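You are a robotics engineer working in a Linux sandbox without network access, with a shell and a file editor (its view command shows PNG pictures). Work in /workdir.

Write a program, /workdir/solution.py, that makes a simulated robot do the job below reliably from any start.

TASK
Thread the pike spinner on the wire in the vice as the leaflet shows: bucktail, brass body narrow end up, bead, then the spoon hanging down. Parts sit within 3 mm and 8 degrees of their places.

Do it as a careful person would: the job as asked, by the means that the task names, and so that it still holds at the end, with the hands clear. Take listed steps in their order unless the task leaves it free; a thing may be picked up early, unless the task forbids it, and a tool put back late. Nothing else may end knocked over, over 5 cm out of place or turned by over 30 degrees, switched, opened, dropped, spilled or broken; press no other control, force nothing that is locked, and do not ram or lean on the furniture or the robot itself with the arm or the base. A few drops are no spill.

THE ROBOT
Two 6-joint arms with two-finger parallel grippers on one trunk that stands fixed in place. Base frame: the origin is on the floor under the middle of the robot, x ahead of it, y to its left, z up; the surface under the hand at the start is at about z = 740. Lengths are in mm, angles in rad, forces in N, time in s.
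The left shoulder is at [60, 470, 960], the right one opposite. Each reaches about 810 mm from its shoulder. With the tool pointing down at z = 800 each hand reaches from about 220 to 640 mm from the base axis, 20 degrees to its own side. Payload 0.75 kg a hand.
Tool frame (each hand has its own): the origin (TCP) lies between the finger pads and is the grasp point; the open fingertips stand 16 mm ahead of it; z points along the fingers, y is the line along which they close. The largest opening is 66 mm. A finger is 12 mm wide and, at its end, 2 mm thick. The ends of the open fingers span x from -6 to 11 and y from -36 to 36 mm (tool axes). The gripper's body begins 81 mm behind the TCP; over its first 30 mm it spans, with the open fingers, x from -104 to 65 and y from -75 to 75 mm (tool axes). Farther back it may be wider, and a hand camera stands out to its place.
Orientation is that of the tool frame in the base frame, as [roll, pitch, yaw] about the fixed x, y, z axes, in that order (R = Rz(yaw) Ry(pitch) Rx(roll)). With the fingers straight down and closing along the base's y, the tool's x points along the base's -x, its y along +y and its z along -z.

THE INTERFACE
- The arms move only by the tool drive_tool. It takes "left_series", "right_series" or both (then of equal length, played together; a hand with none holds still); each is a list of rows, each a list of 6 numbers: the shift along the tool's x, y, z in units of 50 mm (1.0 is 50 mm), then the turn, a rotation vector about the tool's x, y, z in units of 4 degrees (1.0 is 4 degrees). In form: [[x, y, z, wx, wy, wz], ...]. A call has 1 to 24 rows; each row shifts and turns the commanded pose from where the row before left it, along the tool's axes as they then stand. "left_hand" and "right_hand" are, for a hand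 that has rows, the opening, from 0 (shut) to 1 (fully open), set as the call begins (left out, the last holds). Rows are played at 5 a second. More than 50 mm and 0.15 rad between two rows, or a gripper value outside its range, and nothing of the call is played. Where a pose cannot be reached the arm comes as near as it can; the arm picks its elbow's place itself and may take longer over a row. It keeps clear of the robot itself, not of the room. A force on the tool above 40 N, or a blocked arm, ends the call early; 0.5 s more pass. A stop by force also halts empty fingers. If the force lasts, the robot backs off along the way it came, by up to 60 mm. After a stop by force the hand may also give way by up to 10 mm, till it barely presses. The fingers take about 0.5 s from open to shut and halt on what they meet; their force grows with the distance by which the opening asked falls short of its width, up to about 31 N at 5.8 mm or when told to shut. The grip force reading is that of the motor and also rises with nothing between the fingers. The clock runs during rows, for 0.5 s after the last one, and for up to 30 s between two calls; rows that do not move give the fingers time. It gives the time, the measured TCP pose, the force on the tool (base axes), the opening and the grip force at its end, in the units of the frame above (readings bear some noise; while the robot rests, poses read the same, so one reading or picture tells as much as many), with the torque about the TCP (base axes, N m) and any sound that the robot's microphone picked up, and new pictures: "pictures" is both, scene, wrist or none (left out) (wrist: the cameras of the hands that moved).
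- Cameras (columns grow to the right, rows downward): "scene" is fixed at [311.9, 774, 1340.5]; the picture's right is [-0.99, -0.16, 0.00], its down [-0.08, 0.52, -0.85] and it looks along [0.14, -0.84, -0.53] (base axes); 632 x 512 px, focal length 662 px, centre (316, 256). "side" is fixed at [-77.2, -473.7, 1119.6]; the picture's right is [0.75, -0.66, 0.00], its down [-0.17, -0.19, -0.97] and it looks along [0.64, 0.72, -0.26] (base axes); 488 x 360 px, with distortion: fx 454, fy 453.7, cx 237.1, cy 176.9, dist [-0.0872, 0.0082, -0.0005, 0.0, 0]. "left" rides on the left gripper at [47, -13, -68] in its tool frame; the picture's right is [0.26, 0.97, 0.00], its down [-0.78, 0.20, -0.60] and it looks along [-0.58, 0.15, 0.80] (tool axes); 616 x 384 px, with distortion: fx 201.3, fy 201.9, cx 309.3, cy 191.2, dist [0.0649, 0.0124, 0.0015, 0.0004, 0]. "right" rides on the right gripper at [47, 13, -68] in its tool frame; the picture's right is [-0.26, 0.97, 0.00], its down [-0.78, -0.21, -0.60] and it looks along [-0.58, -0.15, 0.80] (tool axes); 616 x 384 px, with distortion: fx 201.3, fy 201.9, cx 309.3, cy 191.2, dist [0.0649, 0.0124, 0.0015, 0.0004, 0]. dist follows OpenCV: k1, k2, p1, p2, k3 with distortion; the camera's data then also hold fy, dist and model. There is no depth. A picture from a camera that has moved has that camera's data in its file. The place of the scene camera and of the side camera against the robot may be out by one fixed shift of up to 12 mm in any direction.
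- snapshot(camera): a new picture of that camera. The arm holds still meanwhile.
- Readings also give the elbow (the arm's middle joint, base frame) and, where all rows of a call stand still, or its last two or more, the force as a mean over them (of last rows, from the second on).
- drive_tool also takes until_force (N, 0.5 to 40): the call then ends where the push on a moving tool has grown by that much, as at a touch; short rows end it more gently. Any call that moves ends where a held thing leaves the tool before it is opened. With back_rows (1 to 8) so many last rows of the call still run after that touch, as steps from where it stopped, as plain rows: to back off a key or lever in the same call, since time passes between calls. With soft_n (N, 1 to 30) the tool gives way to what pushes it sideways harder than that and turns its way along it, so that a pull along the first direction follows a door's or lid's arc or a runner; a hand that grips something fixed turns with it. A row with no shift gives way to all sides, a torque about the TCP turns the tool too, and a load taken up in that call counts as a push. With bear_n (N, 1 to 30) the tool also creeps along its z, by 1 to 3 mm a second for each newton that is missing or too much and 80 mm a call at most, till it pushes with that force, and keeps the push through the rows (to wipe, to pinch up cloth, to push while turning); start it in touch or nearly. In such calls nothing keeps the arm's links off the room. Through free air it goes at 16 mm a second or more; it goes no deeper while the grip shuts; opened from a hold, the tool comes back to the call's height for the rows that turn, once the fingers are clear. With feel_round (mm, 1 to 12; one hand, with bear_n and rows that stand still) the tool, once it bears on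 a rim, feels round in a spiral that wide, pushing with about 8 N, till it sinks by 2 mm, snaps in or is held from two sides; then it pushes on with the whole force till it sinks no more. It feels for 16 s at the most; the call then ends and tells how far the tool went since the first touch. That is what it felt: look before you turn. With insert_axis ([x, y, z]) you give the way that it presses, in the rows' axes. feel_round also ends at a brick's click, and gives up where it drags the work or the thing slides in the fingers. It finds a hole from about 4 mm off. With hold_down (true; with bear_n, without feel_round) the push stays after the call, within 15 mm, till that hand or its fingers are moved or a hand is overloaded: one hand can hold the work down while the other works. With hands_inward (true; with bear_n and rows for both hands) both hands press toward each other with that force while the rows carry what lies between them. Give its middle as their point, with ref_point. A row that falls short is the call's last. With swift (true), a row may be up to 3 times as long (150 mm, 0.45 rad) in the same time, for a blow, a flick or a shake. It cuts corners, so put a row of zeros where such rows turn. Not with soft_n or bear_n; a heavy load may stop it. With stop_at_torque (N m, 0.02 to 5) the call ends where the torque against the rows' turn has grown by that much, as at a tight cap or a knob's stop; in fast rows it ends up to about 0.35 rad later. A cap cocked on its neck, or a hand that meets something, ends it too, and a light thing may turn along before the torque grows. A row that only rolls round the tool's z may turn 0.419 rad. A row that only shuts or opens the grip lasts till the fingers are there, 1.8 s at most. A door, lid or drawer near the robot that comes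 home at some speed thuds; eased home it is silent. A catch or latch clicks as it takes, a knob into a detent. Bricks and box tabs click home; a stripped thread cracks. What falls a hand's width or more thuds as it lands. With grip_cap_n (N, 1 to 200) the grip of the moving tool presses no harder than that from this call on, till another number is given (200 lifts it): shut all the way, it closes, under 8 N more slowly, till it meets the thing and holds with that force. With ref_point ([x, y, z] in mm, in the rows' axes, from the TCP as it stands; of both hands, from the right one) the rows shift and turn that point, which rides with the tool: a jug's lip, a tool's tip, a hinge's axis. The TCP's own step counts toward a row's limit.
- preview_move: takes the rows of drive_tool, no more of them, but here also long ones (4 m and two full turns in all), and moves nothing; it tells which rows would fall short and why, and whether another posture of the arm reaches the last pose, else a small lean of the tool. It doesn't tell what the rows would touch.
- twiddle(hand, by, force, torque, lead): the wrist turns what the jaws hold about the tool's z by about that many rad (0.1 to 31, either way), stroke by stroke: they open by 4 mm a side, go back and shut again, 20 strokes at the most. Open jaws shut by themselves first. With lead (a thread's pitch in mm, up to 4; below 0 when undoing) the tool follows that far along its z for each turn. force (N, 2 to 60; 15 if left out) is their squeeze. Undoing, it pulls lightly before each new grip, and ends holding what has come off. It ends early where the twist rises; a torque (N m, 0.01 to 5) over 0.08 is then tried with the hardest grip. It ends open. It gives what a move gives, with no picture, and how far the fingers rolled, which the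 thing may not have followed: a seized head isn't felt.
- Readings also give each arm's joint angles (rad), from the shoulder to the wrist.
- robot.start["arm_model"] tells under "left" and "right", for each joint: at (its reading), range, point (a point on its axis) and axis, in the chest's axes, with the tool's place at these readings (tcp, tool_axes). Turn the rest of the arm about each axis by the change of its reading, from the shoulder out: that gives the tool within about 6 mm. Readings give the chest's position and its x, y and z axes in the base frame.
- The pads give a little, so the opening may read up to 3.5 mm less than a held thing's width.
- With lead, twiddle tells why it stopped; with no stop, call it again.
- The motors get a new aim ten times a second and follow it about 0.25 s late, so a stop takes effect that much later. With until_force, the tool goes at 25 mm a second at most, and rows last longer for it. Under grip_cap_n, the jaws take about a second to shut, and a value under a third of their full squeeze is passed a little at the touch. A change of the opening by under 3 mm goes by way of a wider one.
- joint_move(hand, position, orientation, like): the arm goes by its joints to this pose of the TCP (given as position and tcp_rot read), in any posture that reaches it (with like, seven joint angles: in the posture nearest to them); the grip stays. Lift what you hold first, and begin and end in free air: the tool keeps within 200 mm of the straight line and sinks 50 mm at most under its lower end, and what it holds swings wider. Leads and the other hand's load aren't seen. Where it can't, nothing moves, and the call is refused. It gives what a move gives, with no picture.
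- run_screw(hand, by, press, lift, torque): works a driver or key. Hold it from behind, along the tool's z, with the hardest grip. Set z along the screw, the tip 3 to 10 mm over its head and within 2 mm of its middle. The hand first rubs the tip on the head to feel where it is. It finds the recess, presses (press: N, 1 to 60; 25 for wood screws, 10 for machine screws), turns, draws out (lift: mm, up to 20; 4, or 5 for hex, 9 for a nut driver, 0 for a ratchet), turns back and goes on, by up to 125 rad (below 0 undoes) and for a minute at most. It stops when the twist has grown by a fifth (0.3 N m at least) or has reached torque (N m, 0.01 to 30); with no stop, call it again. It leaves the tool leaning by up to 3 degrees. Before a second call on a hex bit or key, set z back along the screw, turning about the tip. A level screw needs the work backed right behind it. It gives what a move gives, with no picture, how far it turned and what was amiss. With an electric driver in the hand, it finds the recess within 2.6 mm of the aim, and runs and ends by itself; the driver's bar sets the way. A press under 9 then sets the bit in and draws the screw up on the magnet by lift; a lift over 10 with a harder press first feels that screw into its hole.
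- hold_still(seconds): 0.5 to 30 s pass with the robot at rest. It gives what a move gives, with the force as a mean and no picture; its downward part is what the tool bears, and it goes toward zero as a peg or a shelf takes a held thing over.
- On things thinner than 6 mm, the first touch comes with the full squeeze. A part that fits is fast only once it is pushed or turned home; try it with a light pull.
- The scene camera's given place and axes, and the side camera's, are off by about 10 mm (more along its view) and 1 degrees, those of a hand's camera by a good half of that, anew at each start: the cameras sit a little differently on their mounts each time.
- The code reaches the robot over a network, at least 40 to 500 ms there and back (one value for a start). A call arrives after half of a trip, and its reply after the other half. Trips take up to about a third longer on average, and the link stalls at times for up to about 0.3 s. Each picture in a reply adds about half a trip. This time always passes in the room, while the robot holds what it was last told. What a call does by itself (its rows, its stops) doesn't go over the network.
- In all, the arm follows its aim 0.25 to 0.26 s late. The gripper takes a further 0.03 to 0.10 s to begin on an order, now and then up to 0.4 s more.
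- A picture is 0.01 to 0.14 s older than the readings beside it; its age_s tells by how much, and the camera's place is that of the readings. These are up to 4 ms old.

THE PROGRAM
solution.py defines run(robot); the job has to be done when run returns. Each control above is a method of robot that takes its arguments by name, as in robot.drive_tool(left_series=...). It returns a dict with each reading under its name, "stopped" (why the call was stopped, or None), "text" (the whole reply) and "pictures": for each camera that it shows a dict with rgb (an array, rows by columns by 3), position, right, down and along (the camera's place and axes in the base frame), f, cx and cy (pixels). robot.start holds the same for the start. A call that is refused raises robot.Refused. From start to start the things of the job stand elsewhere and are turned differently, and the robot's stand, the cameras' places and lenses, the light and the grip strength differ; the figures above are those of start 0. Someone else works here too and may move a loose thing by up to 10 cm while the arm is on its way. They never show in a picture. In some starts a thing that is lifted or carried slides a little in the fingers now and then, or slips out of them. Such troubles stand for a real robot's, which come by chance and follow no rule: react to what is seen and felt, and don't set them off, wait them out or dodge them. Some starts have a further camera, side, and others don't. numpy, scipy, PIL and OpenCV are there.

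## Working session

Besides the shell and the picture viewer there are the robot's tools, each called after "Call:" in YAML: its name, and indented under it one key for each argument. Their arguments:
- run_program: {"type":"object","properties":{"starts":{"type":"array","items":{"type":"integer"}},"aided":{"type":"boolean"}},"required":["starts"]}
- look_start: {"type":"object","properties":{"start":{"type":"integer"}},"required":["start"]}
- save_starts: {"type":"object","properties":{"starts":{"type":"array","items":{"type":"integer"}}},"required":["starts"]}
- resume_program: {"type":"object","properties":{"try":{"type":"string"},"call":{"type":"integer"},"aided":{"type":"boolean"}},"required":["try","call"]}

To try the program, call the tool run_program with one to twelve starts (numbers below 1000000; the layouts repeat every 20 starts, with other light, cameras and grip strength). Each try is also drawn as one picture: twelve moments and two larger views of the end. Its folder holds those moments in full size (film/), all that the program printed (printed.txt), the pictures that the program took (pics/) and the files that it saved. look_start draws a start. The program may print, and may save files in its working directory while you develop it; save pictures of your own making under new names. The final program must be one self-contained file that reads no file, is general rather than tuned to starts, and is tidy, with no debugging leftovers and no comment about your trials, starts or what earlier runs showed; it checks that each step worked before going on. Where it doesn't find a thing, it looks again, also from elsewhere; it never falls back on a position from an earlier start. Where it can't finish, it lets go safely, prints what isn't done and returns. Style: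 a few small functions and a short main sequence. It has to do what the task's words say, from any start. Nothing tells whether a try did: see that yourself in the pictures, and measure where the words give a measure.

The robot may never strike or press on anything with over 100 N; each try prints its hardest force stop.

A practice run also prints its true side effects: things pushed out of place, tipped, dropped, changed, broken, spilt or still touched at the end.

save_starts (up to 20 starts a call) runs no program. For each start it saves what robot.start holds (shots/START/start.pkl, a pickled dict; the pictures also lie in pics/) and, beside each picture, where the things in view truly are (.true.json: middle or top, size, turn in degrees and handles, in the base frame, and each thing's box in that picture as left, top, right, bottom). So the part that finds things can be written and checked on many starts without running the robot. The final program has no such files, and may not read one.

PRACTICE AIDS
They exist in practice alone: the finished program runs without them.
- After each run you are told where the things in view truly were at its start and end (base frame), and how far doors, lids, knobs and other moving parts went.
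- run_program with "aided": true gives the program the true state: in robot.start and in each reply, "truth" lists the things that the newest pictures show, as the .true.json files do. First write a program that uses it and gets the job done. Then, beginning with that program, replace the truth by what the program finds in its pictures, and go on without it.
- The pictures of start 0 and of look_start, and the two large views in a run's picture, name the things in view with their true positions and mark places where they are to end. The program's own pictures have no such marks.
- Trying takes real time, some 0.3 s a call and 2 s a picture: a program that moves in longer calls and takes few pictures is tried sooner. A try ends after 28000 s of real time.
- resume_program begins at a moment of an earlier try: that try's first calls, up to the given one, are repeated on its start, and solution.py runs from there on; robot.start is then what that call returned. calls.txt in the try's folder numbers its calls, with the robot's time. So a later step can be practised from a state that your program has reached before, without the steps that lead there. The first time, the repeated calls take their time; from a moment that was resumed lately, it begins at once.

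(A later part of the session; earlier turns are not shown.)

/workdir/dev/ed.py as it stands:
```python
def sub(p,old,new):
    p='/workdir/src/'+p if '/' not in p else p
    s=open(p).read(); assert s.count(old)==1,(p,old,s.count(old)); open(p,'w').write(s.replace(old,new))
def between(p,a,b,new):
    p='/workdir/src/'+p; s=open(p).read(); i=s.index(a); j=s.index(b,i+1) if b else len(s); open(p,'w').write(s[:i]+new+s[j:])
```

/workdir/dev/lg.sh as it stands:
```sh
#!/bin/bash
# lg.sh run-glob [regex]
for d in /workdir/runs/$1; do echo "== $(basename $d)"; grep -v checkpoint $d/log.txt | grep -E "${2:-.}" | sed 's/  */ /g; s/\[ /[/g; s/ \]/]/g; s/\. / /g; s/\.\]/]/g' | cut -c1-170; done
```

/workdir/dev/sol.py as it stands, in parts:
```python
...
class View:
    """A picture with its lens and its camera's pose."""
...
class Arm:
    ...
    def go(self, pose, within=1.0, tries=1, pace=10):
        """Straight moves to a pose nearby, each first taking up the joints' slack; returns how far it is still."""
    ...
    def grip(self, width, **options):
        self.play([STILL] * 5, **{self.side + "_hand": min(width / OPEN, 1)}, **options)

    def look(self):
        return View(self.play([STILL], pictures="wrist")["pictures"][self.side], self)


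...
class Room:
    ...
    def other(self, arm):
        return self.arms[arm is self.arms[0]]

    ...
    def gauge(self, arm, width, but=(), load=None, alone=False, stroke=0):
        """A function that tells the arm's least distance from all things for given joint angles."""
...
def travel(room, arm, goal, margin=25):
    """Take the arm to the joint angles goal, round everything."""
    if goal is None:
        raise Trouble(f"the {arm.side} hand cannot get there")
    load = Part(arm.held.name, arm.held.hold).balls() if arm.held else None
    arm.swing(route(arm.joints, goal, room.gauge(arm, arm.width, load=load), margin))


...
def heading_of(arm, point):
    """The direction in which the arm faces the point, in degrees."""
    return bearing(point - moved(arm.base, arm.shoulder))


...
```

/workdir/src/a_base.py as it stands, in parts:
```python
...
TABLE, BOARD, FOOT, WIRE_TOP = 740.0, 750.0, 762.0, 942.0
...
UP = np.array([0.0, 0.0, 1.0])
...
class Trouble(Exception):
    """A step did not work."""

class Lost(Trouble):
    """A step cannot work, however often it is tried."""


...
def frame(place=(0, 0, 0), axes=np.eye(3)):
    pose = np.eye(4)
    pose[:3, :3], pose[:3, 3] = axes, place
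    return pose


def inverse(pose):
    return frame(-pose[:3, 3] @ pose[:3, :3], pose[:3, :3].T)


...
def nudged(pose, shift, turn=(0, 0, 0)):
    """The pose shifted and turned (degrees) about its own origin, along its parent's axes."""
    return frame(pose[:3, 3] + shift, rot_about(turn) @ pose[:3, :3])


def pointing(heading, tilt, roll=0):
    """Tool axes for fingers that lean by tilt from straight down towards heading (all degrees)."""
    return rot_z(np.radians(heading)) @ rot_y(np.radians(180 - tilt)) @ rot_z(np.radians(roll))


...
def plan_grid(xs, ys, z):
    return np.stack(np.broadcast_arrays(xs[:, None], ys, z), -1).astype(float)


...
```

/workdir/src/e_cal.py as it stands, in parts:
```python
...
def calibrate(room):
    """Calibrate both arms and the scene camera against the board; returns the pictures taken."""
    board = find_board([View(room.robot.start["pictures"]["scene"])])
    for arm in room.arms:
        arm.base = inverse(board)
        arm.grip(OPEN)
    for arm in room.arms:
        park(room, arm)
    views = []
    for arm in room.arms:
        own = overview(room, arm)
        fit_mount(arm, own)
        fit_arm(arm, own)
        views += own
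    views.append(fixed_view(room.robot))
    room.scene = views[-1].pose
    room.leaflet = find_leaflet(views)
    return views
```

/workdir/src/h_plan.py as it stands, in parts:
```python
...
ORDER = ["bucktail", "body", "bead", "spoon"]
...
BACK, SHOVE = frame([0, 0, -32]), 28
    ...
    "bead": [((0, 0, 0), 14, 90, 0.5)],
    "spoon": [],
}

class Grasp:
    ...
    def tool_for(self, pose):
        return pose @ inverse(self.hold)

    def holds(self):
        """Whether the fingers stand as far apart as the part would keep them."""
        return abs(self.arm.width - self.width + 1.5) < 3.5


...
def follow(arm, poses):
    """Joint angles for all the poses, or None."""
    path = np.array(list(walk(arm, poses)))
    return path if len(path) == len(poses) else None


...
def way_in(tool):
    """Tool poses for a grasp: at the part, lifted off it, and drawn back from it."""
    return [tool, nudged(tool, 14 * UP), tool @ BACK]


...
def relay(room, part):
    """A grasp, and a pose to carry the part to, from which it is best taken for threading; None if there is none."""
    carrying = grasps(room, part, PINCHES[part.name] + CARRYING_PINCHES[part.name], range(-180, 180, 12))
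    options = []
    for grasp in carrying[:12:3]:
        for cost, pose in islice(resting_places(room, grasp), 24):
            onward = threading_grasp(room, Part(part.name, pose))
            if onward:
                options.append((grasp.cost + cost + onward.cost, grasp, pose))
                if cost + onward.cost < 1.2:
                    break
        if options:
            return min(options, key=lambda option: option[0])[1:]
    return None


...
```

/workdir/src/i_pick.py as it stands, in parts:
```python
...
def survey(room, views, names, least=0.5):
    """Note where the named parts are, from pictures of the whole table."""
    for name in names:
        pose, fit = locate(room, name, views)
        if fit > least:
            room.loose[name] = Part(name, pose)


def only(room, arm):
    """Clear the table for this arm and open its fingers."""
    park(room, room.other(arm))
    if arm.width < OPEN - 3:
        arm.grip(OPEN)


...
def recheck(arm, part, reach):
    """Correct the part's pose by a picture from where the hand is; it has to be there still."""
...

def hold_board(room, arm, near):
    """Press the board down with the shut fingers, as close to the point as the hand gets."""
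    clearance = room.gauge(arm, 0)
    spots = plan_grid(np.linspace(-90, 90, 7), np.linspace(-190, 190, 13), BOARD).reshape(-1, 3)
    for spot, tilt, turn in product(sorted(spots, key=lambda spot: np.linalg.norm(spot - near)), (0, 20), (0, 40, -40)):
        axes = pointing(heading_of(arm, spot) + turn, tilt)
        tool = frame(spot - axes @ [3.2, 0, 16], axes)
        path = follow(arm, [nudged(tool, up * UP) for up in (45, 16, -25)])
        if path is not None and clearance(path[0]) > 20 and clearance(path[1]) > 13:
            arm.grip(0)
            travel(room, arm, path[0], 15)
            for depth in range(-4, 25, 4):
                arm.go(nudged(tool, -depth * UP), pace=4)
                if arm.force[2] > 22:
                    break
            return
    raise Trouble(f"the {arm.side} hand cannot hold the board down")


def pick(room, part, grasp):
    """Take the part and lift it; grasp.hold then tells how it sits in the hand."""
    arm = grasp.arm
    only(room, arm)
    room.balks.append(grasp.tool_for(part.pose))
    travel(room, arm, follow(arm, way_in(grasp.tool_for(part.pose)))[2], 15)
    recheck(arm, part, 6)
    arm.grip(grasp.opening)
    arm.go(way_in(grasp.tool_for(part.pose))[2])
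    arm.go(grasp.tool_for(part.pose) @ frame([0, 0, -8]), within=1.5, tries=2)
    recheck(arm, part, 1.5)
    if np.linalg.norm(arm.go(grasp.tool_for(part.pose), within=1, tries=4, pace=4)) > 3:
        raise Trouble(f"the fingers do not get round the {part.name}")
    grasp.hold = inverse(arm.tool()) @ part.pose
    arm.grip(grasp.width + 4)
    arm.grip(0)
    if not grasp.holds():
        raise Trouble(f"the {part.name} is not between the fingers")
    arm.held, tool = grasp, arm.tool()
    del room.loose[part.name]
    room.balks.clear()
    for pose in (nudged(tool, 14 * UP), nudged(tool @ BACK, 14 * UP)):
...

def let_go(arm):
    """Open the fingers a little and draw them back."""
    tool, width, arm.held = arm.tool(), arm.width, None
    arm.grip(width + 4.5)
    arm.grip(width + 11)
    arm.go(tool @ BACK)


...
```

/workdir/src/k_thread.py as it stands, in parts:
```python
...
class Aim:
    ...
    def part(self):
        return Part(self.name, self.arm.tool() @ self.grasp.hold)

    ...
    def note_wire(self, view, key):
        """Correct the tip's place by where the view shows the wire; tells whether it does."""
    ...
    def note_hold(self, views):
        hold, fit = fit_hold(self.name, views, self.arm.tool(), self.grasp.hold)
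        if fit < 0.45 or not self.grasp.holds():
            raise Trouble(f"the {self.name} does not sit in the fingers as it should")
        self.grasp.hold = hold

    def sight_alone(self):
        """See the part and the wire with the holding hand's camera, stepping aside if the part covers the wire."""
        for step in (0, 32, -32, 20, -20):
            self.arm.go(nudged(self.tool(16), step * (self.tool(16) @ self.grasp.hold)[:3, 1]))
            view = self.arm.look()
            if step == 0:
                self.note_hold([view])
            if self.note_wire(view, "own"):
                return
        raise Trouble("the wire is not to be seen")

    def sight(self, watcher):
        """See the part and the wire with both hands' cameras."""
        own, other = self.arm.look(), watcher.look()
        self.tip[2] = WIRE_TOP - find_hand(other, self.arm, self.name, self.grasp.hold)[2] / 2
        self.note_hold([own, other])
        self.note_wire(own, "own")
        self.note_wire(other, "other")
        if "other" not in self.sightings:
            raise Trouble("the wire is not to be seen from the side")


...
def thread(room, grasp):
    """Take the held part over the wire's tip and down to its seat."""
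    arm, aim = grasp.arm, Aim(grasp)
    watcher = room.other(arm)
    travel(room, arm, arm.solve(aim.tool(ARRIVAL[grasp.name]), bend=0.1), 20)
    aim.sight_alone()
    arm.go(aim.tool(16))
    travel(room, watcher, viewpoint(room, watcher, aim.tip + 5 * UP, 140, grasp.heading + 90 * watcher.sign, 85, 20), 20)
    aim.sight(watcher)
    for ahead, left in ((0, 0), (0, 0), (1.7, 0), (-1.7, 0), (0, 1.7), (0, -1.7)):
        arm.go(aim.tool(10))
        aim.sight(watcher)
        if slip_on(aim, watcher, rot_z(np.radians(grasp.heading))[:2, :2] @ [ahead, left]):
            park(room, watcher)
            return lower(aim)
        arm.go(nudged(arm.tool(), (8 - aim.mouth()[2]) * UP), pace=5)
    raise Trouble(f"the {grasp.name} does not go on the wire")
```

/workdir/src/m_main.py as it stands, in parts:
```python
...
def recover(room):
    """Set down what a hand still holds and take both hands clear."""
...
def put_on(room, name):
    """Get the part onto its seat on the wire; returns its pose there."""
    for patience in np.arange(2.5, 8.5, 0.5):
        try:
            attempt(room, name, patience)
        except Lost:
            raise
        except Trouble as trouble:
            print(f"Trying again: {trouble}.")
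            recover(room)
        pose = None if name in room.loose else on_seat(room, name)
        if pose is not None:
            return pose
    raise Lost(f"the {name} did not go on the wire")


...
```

View /workdir/v/a.png

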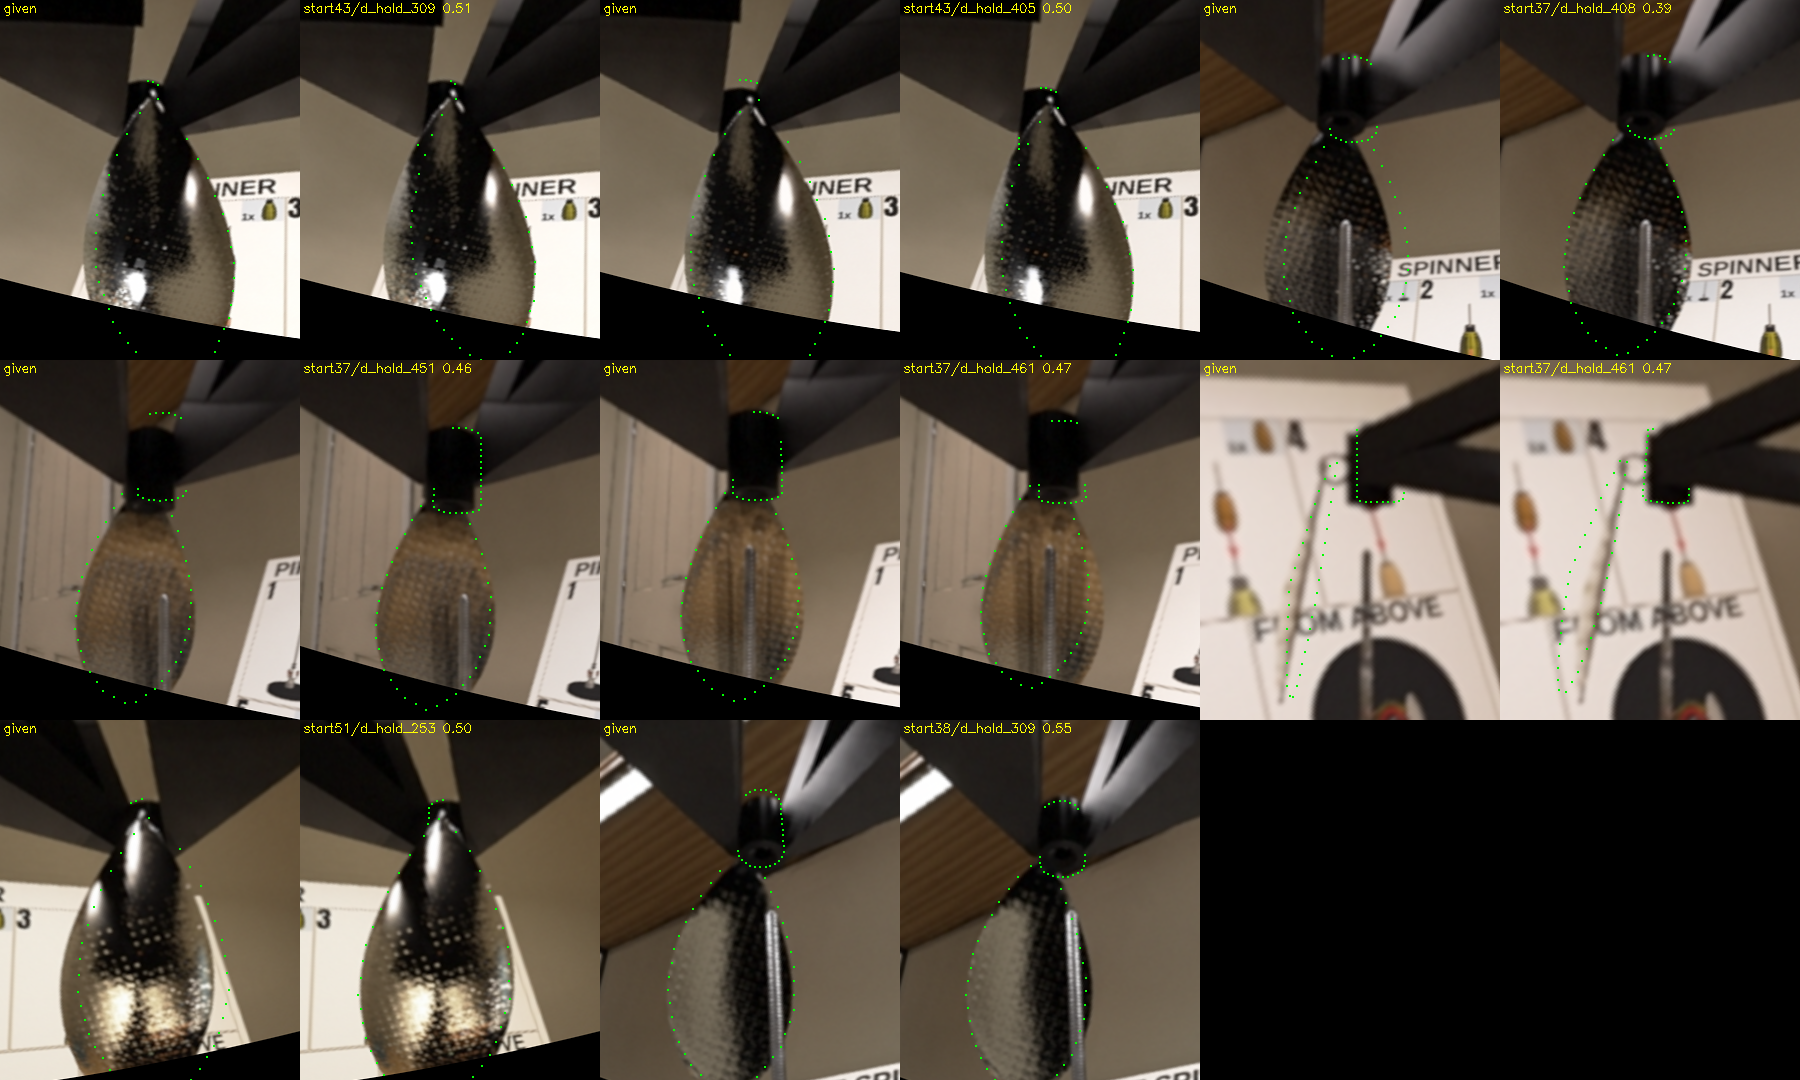

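```bash
cd /workdir && ls runs | tail -8; for r in 036 037; do cat runs/${r}_*/solution.py | tail -32; cat runs/${r}_*/log.txt | cut -c1-220; done; cat dev/t33.py; cat dev/ed.py
```

```text
035_start41
035_start42
035_start43
035_start51
035_start52
036_start35
037_start35
038_start42
import sys
sys.path.insert(0,"/workdir/dev")
from tracer import *
def run(robot):
    robot,room,d=find_checkpoint(robot,'035_start35'); install(robot)
    def st(arm,o):
        robot.snapshot(camera='scene'); t=robot.truth
        L(o,arm.width,arm.tool()[:3,3],robot.last.get(arm.side+'_ft_force'),true('bucktail'),'|',true('board'),'|',true('vice'))
    def g(o,arm,pose,**k):
        if traceback.extract_stack()[-3].name=='pick': st(arm,o)
    wrap('go',g,owner=Arm); wrap('grip',lambda o,arm,w: st(arm,w),owner=Arm)
    part,arm=find(room,'bucktail'); g=threading_grasp(room,part,arm); sol.pick(room,part,g)
50 match bucktail 3 0.89 [-41.6  95.9 770.6] [-173.    0.  173.] true [-43.  96. 771.] y-89 t0
50 pick bucktail left -0.1 hold [-0.71  0.    2.2 ] [-0.56  0.   -0.83] heading -42
55 38 38.1 [-58.04  92.6  802.64] [1.9, -2.7, -0.5] true [-43.  96. 771.] y-89 t0 | true [  0.   0. 779.] y-90 t0 | true [  0.   0. 846.] y-90 t0
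57 [-0.71  0.09 -0.82] 38.1 [-59.96  94.67 800.33] [0.6, -0.4, 2.0] true [-43.  96. 771.] y-89 t0 | true [  0.   0. 779.] y-90 t0 | true [  0.   0. 846.] y-90 t0
60 [ 0.82  1.33 -0.97] 38.1 [-48.16  95.15 780.59] [-2.8, 2.5, 3.3] true [-43.  96. 771.] y-89 t0 | true [  0.   0. 779.] y-90 t0 | true [  0.   0. 846.] y-90 t0
63 [0.2  0.48 0.69] 38.1 [-43.13  96.68 772.51] [-3.5, 3.1, 1.8] true [-43.  96. 771.] y-89 t0 | true [  0.   0. 779.] y-90 t0 | true [  0.   0. 846.] y-90 t0
65 26 26.1 [-42.54  95.95 772.61] [-4.7, 4.4, 1.3] true [-43.  96. 771.] y-89 t0 | true [  0.   0. 779.] y-90 t0 | true [  0.   0. 846.] y-90 t0
67 0 20.5 [-42.04  96.46 772.51] [-2.9, 0.9, 3.9] true [-43.  95. 771.] y-88 t0 | true [  0.  -1. 779.] y-90 t0 | true [  0.   0. 846.] y-90 t0
69 [ 5.15 -3.23 13.61] 20.4 [-47.2   99.69 772.89] [5.7, -6.6, -13.1] true [-48.  98. 771.] y-88 t0 | true [ -4.   3. 779.] y-89 t0 | true [ -4.   3. 846.] y-89 t0
71 [ 5.75 -1.06 15.64] 20.4 [-65.51  95.27 797.42] [5.6, -6.6, -13.8] true [-66.  93. 795.] y-89 t4 | true [-17.   0. 795.] y-87 t4 | true [-16.  -5. 862.] y-87 t4
71   picked w 20.4 hold [-1.32  0.46  1.77]
import sys
sys.path.insert(0,"/workdir/dev")
from tracer import *
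def run(robot):
    robot,room,d=find_checkpoint(robot,'035_start35'); install(robot)
    def st(arm,o):
        robot.snapshot(camera='scene'); t=robot.truth
        L(arm.side,o,arm.width,arm.tool()[:3,3],arm.force,true('bucktail'),'|',true('board'))
    part,arm=find(room,'bucktail'); g=threading_grasp(room,part,arm); arm=g.arm
    class Stop(Exception): pass
    def gr(o,a,w):
        if w==0 and a is arm: raise Stop
    wrap('grip',gr,owner=Arm)
    try: sol.pick(room,part,g)
    except Stop: pass
    st(arm,'gripped')
    wrap('go',lambda o,a,pose,**k: st(a,o),owner=Arm)
    other=room.other(arm); tool=arm.tool()
    hold_board(room,other,part.pose[:3,3])
    for up in range(6,46,4):
        arm.go(nudged(tool,up*UP),pace=3)
        if arm.tool()[2,3]>tool[2,3]+10: break
    other.go(nudged(other.tool(),40*UP))
50 match bucktail 3 0.85 [-41.6  96.3 770.6] [-161.    0.  161.] true [-43.  96. 771.] y-88 t0
50 pick bucktail left -0.1 hold [-0.71  0.    2.2 ] [-0.56  0.   -0.83] heading -42
64 left gripped 19.8 [-43.36  96.47 772.99] [-0.4, 1.1, -0.5] true [-43.  95. 771.] y-88 t0 | true [  0.   0. 779.] y-90 t0
69 right [2.08 2.26 2.38] 0.0 [-58.9  -96.88 767.62] [-4.9, -4.1, 1.4] true [-44.  96. 771.] y-88 t0 | true [ -1.   0. 779.] y-90 t0
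71 right [-0.24 -0.65 -0.62] 0.0 [-56.59 -93.97 766.62] [-7.3, -6.7, 2.4] true [-44.  96. 771.] y-88 t0 | true [ -1.   0. 779.] y-90 t0
73 right [-0.52 -1.05 -4.5 ] 0.0 [-56.3  -93.57 766.5 ] [3.9, 2.4, 10.8] true [-44.  96. 771.] y-88 t0 | true [ -1.   1. 779.] y-90 t0
75 right [-1.72 -2.25 -8.69] 0.0 [-55.1  -92.37 766.69] [1.4, 1.3, 13.0] true [-44.  96. 771.] y-88 t0 | true [ -1.   1. 779.] y-90 t0
77 right [ -1.83  -2.55 -12.69] 0.0 [-54.99 -92.07 766.69] [-8.3, -7.6, 14.5] true [-44.  97. 771.] y-88 t0 | true [ -1.   1. 779.] y-90 t0
79 right [ -1.83  -2.75 -16.59] 0.0 [-55.   -91.87 766.59] [-4.5, -5.1, 19.6] true [-44.  97. 771.] y-88 t0 | true [ -1.   1. 779.] y-90 t0
81 right [ -2.12  -3.15 -20.48] 0.0 [-54.7  -91.47 766.48] [-10.0, -12.2, 21.9] true [-44.  97. 771.] y-88 t0 | true [ -1.   1. 779.] y-90 t0
83 right [ -3.61  -4.65 -24.46] 0.0 [-53.21 -89.97 766.46] [-11.4, -11.1, 22.8] true [-44.  97. 771.] y-88 t0 | true [ -1.   2. 779.] y-90 t0
85 left [ 0.82 -2.58  6.1 ] 19.8 [-44.18  99.05 772.89] [9.5, -7.3, -9.8] true [-44.  98. 771.] y-88 t0 | true [ -1.   2. 779.] y-90 t0
87 left [ 1.13 -2.94  9.79] 19.8 [-44.49  99.41 773.2 ] [5.4, -3.2, -11.6] true [-45.  98. 771.] y-88 t0 | true [ -1.   3. 779.] y-90 t0
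89 left [ 1.93 -3.44 13.59] 19.8 [-45.29  99.91 773.39] [11.5, -8.9, -14.4] true [-45.  99. 771.] y-88 t0 | true [ -1.   4. 779.] y-89 t0
91 left [ 3.25 -4.12 16.8 ] 19.8 [-46.61 100.59 774.18] [7.0, -3.1, -17.1] true [-47. 100. 771.] y-88 t1 | true [ -2.   5. 779.] y-89 t0
93 left [ 3.66 -4.69 20.2 ] 19.7 [-47.02 101.16 774.79] [9.2, -7.9, -18.4] true [-47. 100. 772.] y-88 t1 | true [ -2.   6. 779.] y-89 t0
95 left [ 1.58 -0.03  0.24] 19.7 [-44.94  96.5  798.75] [3.5, -3.5, -2.5] true [-45.  96. 795.] y-88 t2 | true [ -2.   6. 779.] y-89 t0
97 right [-0.07 -2.32 -1.87] 0.0 [-53.14 -87.65 808.33] [2.9, 2.9, -3.1] true [-45.  96. 796.] y-88 t2 | true [ -2.   6. 779.] y-89 t0
from hook import *
room=load('/workdir/runs/035_start35/ck_41.pkl')['room']; part=room.loose['bucktail']; part.pose=frame([-42,96,770.6])
g=threading_grasp(room,part,room.arms[0]); a=g.arm; a.joints=a.solve(g.tool_for(part.pose)); a.width=20; arm=room.other(a)
clearance=room.gauge(arm,0); near=part.pose[:3,3]
spots=plan_grid(np.linspace(-90,90,7),np.linspace(-190,190,13),BOARD).reshape(-1,3); n=0; t=time.time()
for spot in sorted(spots,key=lambda s:np.linalg.norm(s-near)):
    ok=[]
    for tilt,turn,roll in product((0,20,40),(0,30,-30,60),(0,90,-90,180)):
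        axes=pointing(heading_of(arm,spot)+turn*arm.sign,tilt,roll); tool=frame(spot-axes@[3.2,0,16],axes)
        path=follow(arm,[nudged(tool,up*UP) for up in (45,20,-25)])
        if path is not None and clearance(path[0])>15 and clearance(path[1])>14: ok.append((tilt,turn,roll))
    if ok: print(spot,ok[:9],round(time.time()-t,1)); n+=1
    if n>6: break
def sub(p,old,new):
    p='/workdir/src/'+p if '/' not in p else p
    s=open(p).read(); assert s.count(old)==1,(p,old,s.count(old)); open(p,'w').write(s.replace(old,new))
def between(p,a,b,new):
    p='/workdir/src/'+p; s=open(p).read(); i=s.index(a); j=s.index(b,i+1) if b else len(s); open(p,'w').write(s[:i]+new+s[j:])
```

```bash
cd /workdir/dev && python3 - <<'EOF'
from ed import *
sub('a_base.py','''class Lost(Trouble):''','''class Shifted(Trouble):
    """A step did not work, and the board may no longer be where it was measured."""


class Lost(Trouble):''')
between('i_pick.py','def hold_board','def let_go','''def hold_board(room, arm, near):
    """Press the board down with the shut fingers, as close to the point as the hand gets."""
    clearance = room.gauge(arm, 0)
    spots = plan_grid(np.linspace(-90, 90, 7), np.linspace(-190, 190, 13), BOARD).reshape(-1, 3)
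    spots = sorted(spots, key=lambda spot: np.linalg.norm(spot - near))
    for spot, tilt, turn, roll in product(spots, (0, 20, 40), (0, 30, -30, 60), (0, 90, -90, 180)):
        axes = pointing(heading_of(arm, spot) + turn * arm.sign, tilt, roll)
        tool = frame(spot - axes @ [3.2, 0, 16], axes)
        path = follow(arm, [nudged(tool, up * UP) for up in (45, 20, -25)])
        if path is not None and clearance(path[0]) > 20 and clearance(path[1]) > 14:
            arm.grip(0)
            travel(room, arm, path[0], 15)
            for depth in range(-4, 25, 4):
                arm.go(nudged(tool, -depth * UP), pace=4)
                if arm.force[2] > 22:
                    break
            return
    raise Trouble(f"the {arm.side} hand cannot hold the board down")


def pull_free(room, arm):
    """Draw a part off a pin on which it sticks, while the other hand holds the board down; tells whether it came."""
    helper, tool = room.other(arm), arm.tool()
    arm.go(tool)
    hold_board(room, helper, tool[:3, 3])
    for up in range(12, 41, 4):
        short = arm.go(nudged(tool, up * UP), pace=3)[2]
        if short < 4 or up - short > 8:
            break
    if short > 4:
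        arm.go(tool)
    helper.go(nudged(helper.tool(), 45 * UP))
    return short < 4


def close_on(room, part, grasp):
    """Bring the fingers round the part and shut them; grasp.hold then tells how it sits in the hand."""
    arm = grasp.arm
    only(room, arm)
    travel(room, arm, follow(arm, way_in(grasp.tool_for(part.pose)))[2], 15)
    recheck(arm, part, 6)
    arm.grip(grasp.opening)
    arm.go(way_in(grasp.tool_for(part.pose))[2])
    arm.go(grasp.tool_for(part.pose) @ frame([0, 0, -8]), within=1.5, tries=2)
    recheck(arm, part, 1.5)
    if np.linalg.norm(arm.go(grasp.tool_for(part.pose), within=1, tries=4, pace=4)) > 3:
        raise Trouble(f"the fingers do not get round the {part.name}")
    grasp.hold = inverse(arm.tool()) @ part.pose
    arm.grip(grasp.width + 4)
    arm.grip(0)
    if not grasp.holds():
        raise Trouble(f"the {part.name} is not between the fingers")


def pick(room, part, grasp):
    """Take the part and lift it."""
    room.balks.append(grasp.tool_for(part.pose))
    close_on(room, part, grasp)
    arm, tool = grasp.arm, grasp.arm.tool()
    stuck = arm.go(nudged(tool, 14 * UP))[2] > 7
    if stuck and not pull_free(room, arm):
        raise Shifted(f"the {part.name} does not come off the board")
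    arm.held = grasp
    del room.loose[part.name]
    room.balks.clear()
    arm.go(nudged(tool @ BACK, 14 * UP))
    if stuck:
        raise Shifted(f"the {part.name} stuck on a pin of the board")


''')
sub('e_cal.py','''View(room.robot.start["pictures"]["scene"])''','''View(room.robot.snapshot(camera="scene")["pictures"]["scene"])''')
sub('k_thread.py','''            self.arm.go(nudged(self.tool(16), step * (self.tool(16) @ self.grasp.hold)[:3, 1]))
            view = self.arm.look()
            if step == 0:
                self.note_hold([view])
            if self.note_wire(view, "own"):
                return
        raise Trouble("the wire is not to be seen")''','''            self.arm.go(nudged(self.tool(16 - abs(step) / 2.5), step * (self.tool(16) @ self.grasp.hold)[:3, 1]))
            view = self.arm.look()
            if step == 0:
                self.note_hold([view])
            seen = self.note_wire(view, "own")
            self.arm.go(self.tool(16))
            if seen:
                return
        raise Shifted("the wire is not to be seen")''')
sub('k_thread.py','''    aim.sight_alone()
    arm.go(aim.tool(16))
''','''    aim.sight_alone()
''')
sub('k_thread.py','raise Trouble("the wire is not to be seen from the side")','raise Shifted("the wire is not to be seen from the side")')
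sub('m_main.py','''            print(f"Trying again: {trouble}.")
            recover(room)
        pose = None if''','''            print(f"Trying again: {trouble}.")
            recover(room)
            if isinstance(trouble, Shifted):
                survey(room, calibrate(room), ORDER[ORDER.index(name):])
        pose = None if''')
sub('h_plan.py','''    "spoon": [],
}''','''}''')
sub('h_plan.py','CARRYING_PINCHES[part.name]','CARRYING_PINCHES.get(part.name, [])')
EOF
cd .. && ./build.sh dev/x6.py && cd dev && python3 -c "import sol" && sed -n 80,120p hook.py
```

```text
def lean(v):
    v.__dict__={k:x for k,x in v.__dict__.items() if k not in('tone','warmth','light')}; return v
def checkpoint(robot,room,name,**more):
    rs=[a.robot for a in room.arms]
    for a in room.arms: a.robot=None
    room.robot=None
    save(f'ck_{name}.pkl',dict(room=room,n=robot.n,time=robot.last['time'],vice=robot.start_vice,**more))
    for a,r in zip(room.arms,rs): a.robot=room.robot=r
    log('checkpoint',name,robot.n,robot.last['time'])
def restore(robot,path):
    d=load(path); robot=Rec(robot); robot.n=d['n']; robot.start_vice=d['vice']
    for a in d['room'].arms: a.robot=d['room'].robot=robot; a.read(robot.start)
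    return robot,d['room'],d

def find_checkpoint(robot,pattern):
    def off(f):
        d=load(f); return sum(np.abs(a.joints-np.delete(robot.start[a.side+'_joint angles'],2)).sum() for a in d['room'].arms)+abs(d['time']-robot.start['time'])/100
    f=min(glob.glob(f'/workdir/runs/{pattern}/ck_*.pkl'),key=off); print(f,round(off(f),3)); return restore(robot,f)
```

Call:
run_program:
  starts: [35,55,75,43,63,44,45,46]
  aided: true

```text
start 35: the program ran to its end; ended at 1214 s after 621 calls; force stops 0; side effects: none; picture: runs/039_start35/film.png
truly, at the start (base frame, mm): yellow bucktail middle [477.0, 146.0, 771.0], turned -89.0 degrees; brass spinner body middle [443.0, 246.0, 764.0], turned 17.0 degrees; red bead middle [416.0, 29.0, 757.0], turned 115.0 degrees; spinner spoon middle [549.0, 133.0, 758.0], turned -157.0 degrees; spinner vice middle [520.0, 50.0, 846.0], turned -90.0 degrees; spinner board middle [520.0, 50.0, 779.0], turned -90.0 degrees
truly, at the end (base frame, mm): yellow bucktail middle [518.0, 55.0, 832.0], turned 30.0 degrees; brass spinner body middle [518.0, 55.0, 866.0], turned 55.0 degrees; red bead middle [518.0, 55.0, 887.0], turned 72.0 degrees; spinner spoon middle [487.0, 78.0, 758.0], turned -92.0 degrees
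80 Trying again: the bucktail stuck on a pin of the board.
619 Not done: threading the spoon, turning the blade to the right; the spoon lies where no hand can take it.

start 55: the program ran to its end; ended at 740 s after 381 calls; force stops 0; side effects: none; picture: runs/039_start55/film.png
truly, at the start (base frame, mm): yellow bucktail middle [477.0, 146.0, 771.0], turned -89.0 degrees; brass spinner body middle [443.0, 246.0, 764.0], turned 17.0 degrees; red bead middle [416.0, 29.0, 757.0], turned 115.0 degrees; spinner spoon middle [549.0, 133.0, 758.0], turned -157.0 degrees; spinner vice middle [520.0, 50.0, 846.0], turned -90.0 degrees; spinner board middle [520.0, 50.0, 779.0], turned -90.0 degrees
truly, at the end (base frame, mm): yellow bucktail middle [515.0, 54.0, 832.0], turned 13.0 degrees; brass spinner body middle [514.0, 54.0, 866.0], turned 56.0 degrees; red bead middle [515.0, 55.0, 887.0], turned 78.0 degrees; spinner spoon middle [515.0, 50.0, 880.0], turned -88.0 degrees
78 Trying again: the bucktail stuck on a pin of the board.
379 The spinner is threaded.

start 75: the program ran to its end; ended at 842 s after 381 calls; force stops 0; side effects: none; picture: runs/039_start75/film.png
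truly, at the start (base frame, mm): yellow bucktail middle [477.0, 146.0, 771.0], turned -89.0 degrees; brass spinner body middle [443.0, 246.0, 764.0], turned 17.0 degrees; red bead middle [416.0, 29.0, 757.0], turned 115.0 degrees; spinner spoon middle [549.0, 133.0, 758.0], turned -157.0 degrees; spinner vice middle [520.0, 50.0, 846.0], turned -90.0 degrees; spinner board middle [520.0, 50.0, 779.0], turned -90.0 degrees; pike spinner leaflet middle [766.0, 79.0, 873.0], turned -87.0 degrees
truly, at the end (base frame, mm): yellow bucktail middle [515.0, 54.0, 832.0], turned -112.0 degrees; brass spinner body middle [516.0, 54.0, 866.0], turned -126.0 degrees; red bead middle [515.0, 54.0, 887.0], turned 146.0 degrees; spinner spoon middle [515.0, 50.0, 880.0], turned -88.0 degrees
78 Trying again: the bucktail stuck on a pin of the board.
379 The spinner is threaded.

start 43: the program ran to its end; ended at 800 s after 412 calls; force stops 0; side effects: none; picture: runs/039_start43/film.png
truly, at the start (base frame, mm): yellow bucktail middle [429.0, -101.0, 770.0], turned 26.0 degrees; brass spinner body middle [430.0, -150.0, 764.0], turned -8.0 degrees; red bead middle [611.0, 155.0, 757.0], turned -137.0 degrees; spinner spoon middle [378.0, -58.0, 744.0], turned 147.0 degrees; spinner vice middle [520.0, -50.0, 846.0], turned -90.0 degrees; spinner board middle [520.0, -50.0, 779.0], turned -90.0 degrees
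truly, at the end (base frame, mm): yellow bucktail middle [520.0, -49.0, 832.0], turned 75.0 degrees; brass spinner body middle [520.0, -50.0, 866.0], turned 89.0 degrees; red bead middle [521.0, -50.0, 887.0], turned -121.0 degrees; spinner spoon middle [521.0, -54.0, 880.0], turned -89.0 degrees
255 Trying again: the spoon is not where it was.
333 Trying again: the spoon does not sit in the fingers as it should.
410 The spinner is threaded.

start 63: the program ran to its end; ended at 888 s after 477 calls; force stops 0; side effects: none; picture: runs/039_start63/film.png
truly, at the start (base frame, mm): yellow bucktail middle [429.0, -101.0, 770.0], turned 26.0 degrees; brass spinner body middle [430.0, -150.0, 764.0], turned -8.0 degrees; red bead middle [611.0, 155.0, 757.0], turned -137.0 degrees; spinner spoon middle [378.0, -58.0, 744.0], turned 147.0 degrees; spinner vice middle [520.0, -50.0, 846.0], turned -90.0 degrees; spinner board middle [520.0, -50.0, 779.0], turned -90.0 degrees; pike spinner leaflet middle [770.0, -36.0, 873.0], turned -88.0 degrees
truly, at the end (base frame, mm): yellow bucktail middle [520.0, -49.0, 832.0], turned 115.0 degrees; brass spinner body middle [520.0, -49.0, 866.0], turned -176.0 degrees; red bead middle [519.0, -50.0, 887.0], turned -122.0 degrees; spinner spoon middle [520.0, -54.0, 880.0], turned -92.0 degrees
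118 Trying again: the body is not where it was.
143 Trying again: the right hand stopped: stopped in row 1 (right hand): the held thing left the tool; the command
212 Trying again: the right hand stopped: stopped in row 1 (right hand): the held thing left the tool; the command
475 The spinner is threaded.

start 44: the program ran to its end; ended at 4043 s after 2052 calls; force stops 0; side effects: none; picture: runs/039_start44/film.png
truly, at the start (base frame, mm): yellow bucktail middle [532.0, 301.0, 760.0], turned 135.0 degrees; brass spinner body middle [621.0, 72.0, 764.0], turned 39.0 degrees; red bead middle [457.0, -153.0, 757.0], turned 59.0 degrees; spinner spoon middle [447.0, 88.0, 758.0], turned -71.0 degrees; spinner vice middle [520.0, 50.0, 846.0], turned -90.0 degrees; spinner board middle [520.0, 50.0, 779.0], turned -90.0 degrees; pike spinner leaflet middle [765.0, 32.0, 873.0], turned -95.0 degrees
truly, at the end (base frame, mm): yellow bucktail middle [522.0, 50.0, 832.0], turned 64.0 degrees; brass spinner body middle [522.0, 50.0, 866.0], turned 30.0 degrees; red bead middle [522.0, 50.0, 887.0], turned 66.0 degrees; spinner spoon middle [496.0, 61.0, 771.0], turned -158.0 degrees
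427 Trying again: the spoon is not where it was.
618 Trying again: the spoon is not where it was.
769 Trying again: the spoon is not where it was.
1157 Trying again: the spoon is not where it was.
1309 Trying again: the spoon is not where it was.
1459 Trying again: the spoon is not where it was.
1755 Trying again: the spoon is not where it was.
1945 Trying again: the spoon is not where it was.
2049 Trying again: the spoon is not where it was.
2051 Not done: threading the spoon, turning the blade to the right; the spoon did not go on the wire.

start 45: the program ran to its end; ended at 842 s after 385 calls; force stops 0; side effects: none; picture: runs/039_start45/film.png
truly, at the start (base frame, mm): yellow bucktail middle [522.0, 154.0, 770.0], turned -144.0 degrees; brass spinner body middle [533.0, -286.0, 747.0], turned 23.0 degrees; red bead middle [543.0, -201.0, 757.0], turned -83.0 degrees; spinner spoon middle [367.0, -38.0, 744.0], turned 27.0 degrees; spinner vice middle [520.0, -50.0, 846.0], turned -90.0 degrees; spinner board middle [520.0, -50.0, 779.0], turned -90.0 degrees
truly, at the end (base frame, mm): yellow bucktail middle [519.0, -49.0, 832.0], turned -97.0 degrees; brass spinner body middle [520.0, -49.0, 866.0], turned 94.0 degrees; red bead middle [521.0, -49.0, 887.0], turned -110.0 degrees; spinner spoon middle [520.0, -54.0, 880.0], turned -88.0 degrees
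241 Trying again: the left hand cannot get there.
267 Trying again: the right hand cannot get there.
383 The spinner is threaded.

start 46: the program ran to its end; ended at 613 s after 308 calls; force stops 0; side effects: none; picture: runs/039_start46/film.png
truly, at the start (base frame, mm): yellow bucktail middle [422.0, 239.0, 770.0], turned -7.0 degrees; brass spinner body middle [420.0, 331.0, 764.0], turned 60.0 degrees; red bead middle [383.0, -41.0, 747.0], turned 105.0 degrees; spinner spoon middle [590.0, 212.0, 758.0], turned 137.0 degrees; spinner vice middle [520.0, 150.0, 846.0], turned -90.0 degrees; spinner board middle [520.0, 150.0, 779.0], turned -90.0 degrees; pike spinner leaflet middle [771.0, 164.0, 873.0], turned -84.0 degrees
truly, at the end (base frame, mm): yellow bucktail middle [520.0, 150.0, 832.0], turned -155.0 degrees; brass spinner body middle [521.0, 150.0, 866.0], turned 19.0 degrees; red bead middle [520.0, 150.0, 887.0], turned 111.0 degrees; spinner spoon middle [521.0, 146.0, 880.0], turned -88.0 degrees; spinner vice middle [521.0, 150.0, 846.0], turned -90.0 degrees
306 The spinner is threaded.
```

```bash
cd /workdir; dev/lg.sh '039_start35' '.' | sed -n '/seat bead/,$p' | head -60; dev/lg.sh '039_start44' '.' | sed -n '/seat bead/,$p' | head -50
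```

```text
311 seat bead 2 0.92 [0.3 0.2 887.2] [-75 1 84] yaw 8 true [-4 6 887] y76 t0 vice true [-5 6 846] y-89 t0
320 match spoon 3 0.93 [42.3 101 759.7] [61 108 13] true [24 89 758] y-157 t107
320 pick spoon left -0.3 hold [4.39 0 10.05] [-1 0 -0.03] heading -43
332 picked w 8.4 hold [4.63 -0.53 10.64]
336 alone [4.3 0.1 11.1] 0.83
344 sight tip [-5.9 -5.6 942] mouth [0.1 0.5 19.6] hold [5 -0.1 9.8] 0.79 true [-5 -4 947] y-31 t2
347 sight tip [-6.3 -5.1 942.2] mouth [0.8 -1.7 10.2] hold [5.1 -0.1 9.5] 0.69 true [-5 -6 938] y-31 t0
353 sight tip [-5.8 -5.8 943] mouth [0.3 1.2 -18.1] hold [5 -0.1 9.8] 0.63 true [-6 -4 910] y-31 t1
357 lowered [0.6 -1.5 906.2] [-1.3, 2.2, 2.1]
366 swivel left [-34 -90] w 8.4 at [-11.3 -11.1 909.1] [-159 0 69] yaw -90
378 seat spoon 2 0.26 [-0.5 -0.2 901.2] [-16 7 11] yaw -6 true [-66 40 758] y-85 t107 vice true [-4 6 846] y-90 t0
415 survey spoon [-56 55 759]
424 match spoon 3 0.89 [-54.8 55.5 759.2] [74 108 -6] true [-66 40 758] y-85 t107
424 pick spoon left -0.7 hold [4.39 0 10.05] [-1 0 -0.03] heading -43
440 picked w 8.1 hold [5.15 -0.01 10.64]
445 alone [4.3 0.1 11.1] 0.82
453 sight tip [-3.1 -4.7 942.2] mouth [-2.3 2.1 16.5] hold [4.6 -0 10.6] 0.78 true [-7 -2 944] y-41 t2
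456 sight tip [-3.2 -4.5 942.5] mouth [0.2 0.7 9.5] hold [4.6 -0.1 10.3] 0.71 true [-4 -4 937] y-41 t1
464 sight tip [-3.1 -4.7 942.2] mouth [-0.8 -0.2 12.8] hold [4.7 -0.1 10.1] 0.69 true [-5 -5 940] y-42 t1
473 sight tip [-3.3 -4.4 942.2] mouth [1.1 -0.8 11.8] hold [4.7 -0.1 10.4] 0.77 true [-3 -5 939] y-42 t1
480 sight tip [-3.2 -4.6 942.2] mouth [0 1.2 10.9] hold [4.7 -0.1 10.1] 0.73 true [-4 -3 938] y-41 t1
488 sight tip [-3 -4.8 943.2] mouth [-2.1 2.6 -16.2] hold [4.9 -0.2 9.9] 0.58 true [-6 -2 911] y-42 t1
492 sight tip [-3.2 -4.5 942.2] mouth [0.7 -0.5 11.1] hold [4.6 -0.1 10.5] 0.74 true [-4 -5 938] y-42 t1
500 sight tip [-3 -4.8 942.2] mouth [-0.8 -0.5 12.1] hold [4.7 -0.2 10.2] 0.7 true [-5 -5 939] y-42 t1
506 sight tip [-2.9 -5 943] mouth [-0.2 -2 -17.1] hold [4.8 -0.2 10.2] 0.63 true [-4 -7 911] y-42 t1
510 lowered [0 -0.8 902.1] [-4.4, 1.5, 2.8]
517 swivel left [-42 -90] w 8.1 at [-7 -11.3 904.6] [166 1 103] yaw -90
529 seat spoon 2 0.35 [-0 -0.4 901.1] [8 8 5] yaw 13 true [-33 28 758] y-92 t77 vice true [-3 5 846] y-90 t0
566 survey spoon [-30 44 757]
575 match spoon 3 0.53 [-28.5 43.8 756.5] [97 64 -170] true [-33 28 758] y-92 t77
610 survey spoon [-30 44 756]
619 match spoon 3 0.52 [-30.2 43.9 757.1] [94 65 -166] true [-33 28 758] y-92 t77
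619 relay None
619 PRINT Not done: threading the spoon, turning the blade to the right; the spoon lies where no hand can take it.
221 seat bead 2 0.93 [0.1 -0 887.1] [-87 1 86] yaw -1 true [0 -1 887] y76 t0 vice true [0 0 846] y-90 t0
230 match spoon 3 0.97 [-90.1 51.8 760.2] [147 107 14] true [-73 38 758] y-71 t107
230 pick spoon left -0.5 hold [4.41 -0 10.05] [-1 0 -0.03] heading -43
244 picked w 8.4 hold [4.1 -0.91 10.22]
249 alone [4.2 -0.1 11.1] 0.9
REFUSED joint_move it found no way there; nothing moved
256 sight tip [-5.2 -4 942] mouth [-0.6 -0.2 21.4] hold [4.2 -0 10.8] 0.85 true [0 -9 949] y-31 t1
259 sight tip [-5.2 -4 942.2] mouth [0 -0.7 10.7] hold [4.3 -0.1 10.7] 0.82 true [1 -10 938] y-31 t1
265 sight tip [-5.2 -4 942.5] mouth [0.2 -1.5 -13.6] hold [4.2 -0.1 10.9] 0.77 true [1 -11 914] y-31 t1
269 lowered [0.1 -0.8 902.4] [-4.5, 3.2, 1.7]
278 swivel left [-31 -90] w 8.4 at [-12.3 -8.4 903.7] [-151 0 61] yaw -90
290 seat spoon 2 0.37 [0.1 -0.3 900.7] [-16 8 14] yaw -1 true [-24 11 771] y-158 t107 vice true [1 0 846] y-91 t0
327 survey spoon [-95 444 749]
336 match spoon 3 0.41 [-95.6 449.1 747.3] [-108 58 -165] true [-24 11 771] y-158 t107
371 survey spoon [56 427 748]
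380 match spoon 3 0.41 [62.8 421.9 747.1] [-158 55 -139] true [-24 11 771] y-158 t107
415 survey spoon [-94 444 749]
424 match spoon 3 0.46 [-96.7 449.7 749.5] [-88 104 32] true [-24 11 771] y-158 t107
424 pick spoon left -0.4 hold [4.33 0 11.05] [-1 0 -0.03] heading -43
427 PRINT Trying again: the spoon is not where it was.
438 match spoon 3 0.43 [-98.6 450.4 747.3] [-80 56 132] true [-24 11 771] y-158 t107
473 survey spoon [-95 444 749]
482 match spoon 3 0.44 [-95.5 448.3 746.9] [-108 62 -164] true [-24 11 771] y-158 t107
517 survey spoon [-4 47 757]
527 match spoon 3 0.42 [-0.1 43.9 759] [46 107 13] true [-24 11 771] y-158 t107
562 survey spoon [-94 443 749]
571 match spoon 3 0.45 [-97.9 449.8 747.2] [-82 52 136] true [-24 11 771] y-158 t107
606 survey spoon [-95 445 749]
615 match spoon 3 0.39 [-93.5 443.9 747.3] [152 61 -134] true [-24 11 771] y-158 t107
615 pick spoon left 0.8 hold [4.01 0 12.92] [-0.79 0 -0.62] heading -73
618 PRINT Trying again: the spoon is not where it was.
629 match spoon 3 0.4 [-47.8 425.3 749.3] [-149 106 7] true [-24 11 771] y-158 t107
664 survey spoon [90 444 749]
673 match spoon 3 0.44 [97.2 448.2 746.8] [-121 56 134] true [-24 11 771] y-158 t107
708 survey spoon [-1 45 757]
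718 match spoon 3 0.41 [-5.2 43.4 756.9] [65 53 137] true [-24 11 771] y-158 t107
753 survey spoon [-94 444 749]
762 match spoon 3 0.46 [-98.1 449.9 747.4] [-84 50 141] true [-24 11 771] y-158 t107
762 pick spoon left 1.3 hold [4.83 -0 14.59] [-0.85 0 -0.53] heading -83
769 PRINT Trying again: the spoon is not where it was.
784 match spoon 3 0.5 [-96.6 449.6 749.5] [-85 105 -19] true [-24 11 771] y-158 t107
819 survey spoon [-95 444 749]
828 match spoon 3 0.45 [-98.6 450.3 747.4] [-80 55 136] true [-24 11 771] y-158 t107
863 survey spoon [-95 445 748]
872 match spoon 3 0.44 [-97.5 449.5 747.5] [-84 52 143] true [-24 11 771] y-158 t107
907 survey spoon [-95 444 747]
916 match spoon 3 0.42 [-98.6 449.5 748] [-80 54 135] true [-24 11 771] y-158 t107
951 survey spoon [91 443 749]
960 match spoon 3 0.47 [98.4 450.1 747.9] [-116 51 151] true [-24 11 771] y-158 t107
968 shoved to [115.5 435.7 747.9] [-116 51 151] true [-24 11 771] y-158 t107
```

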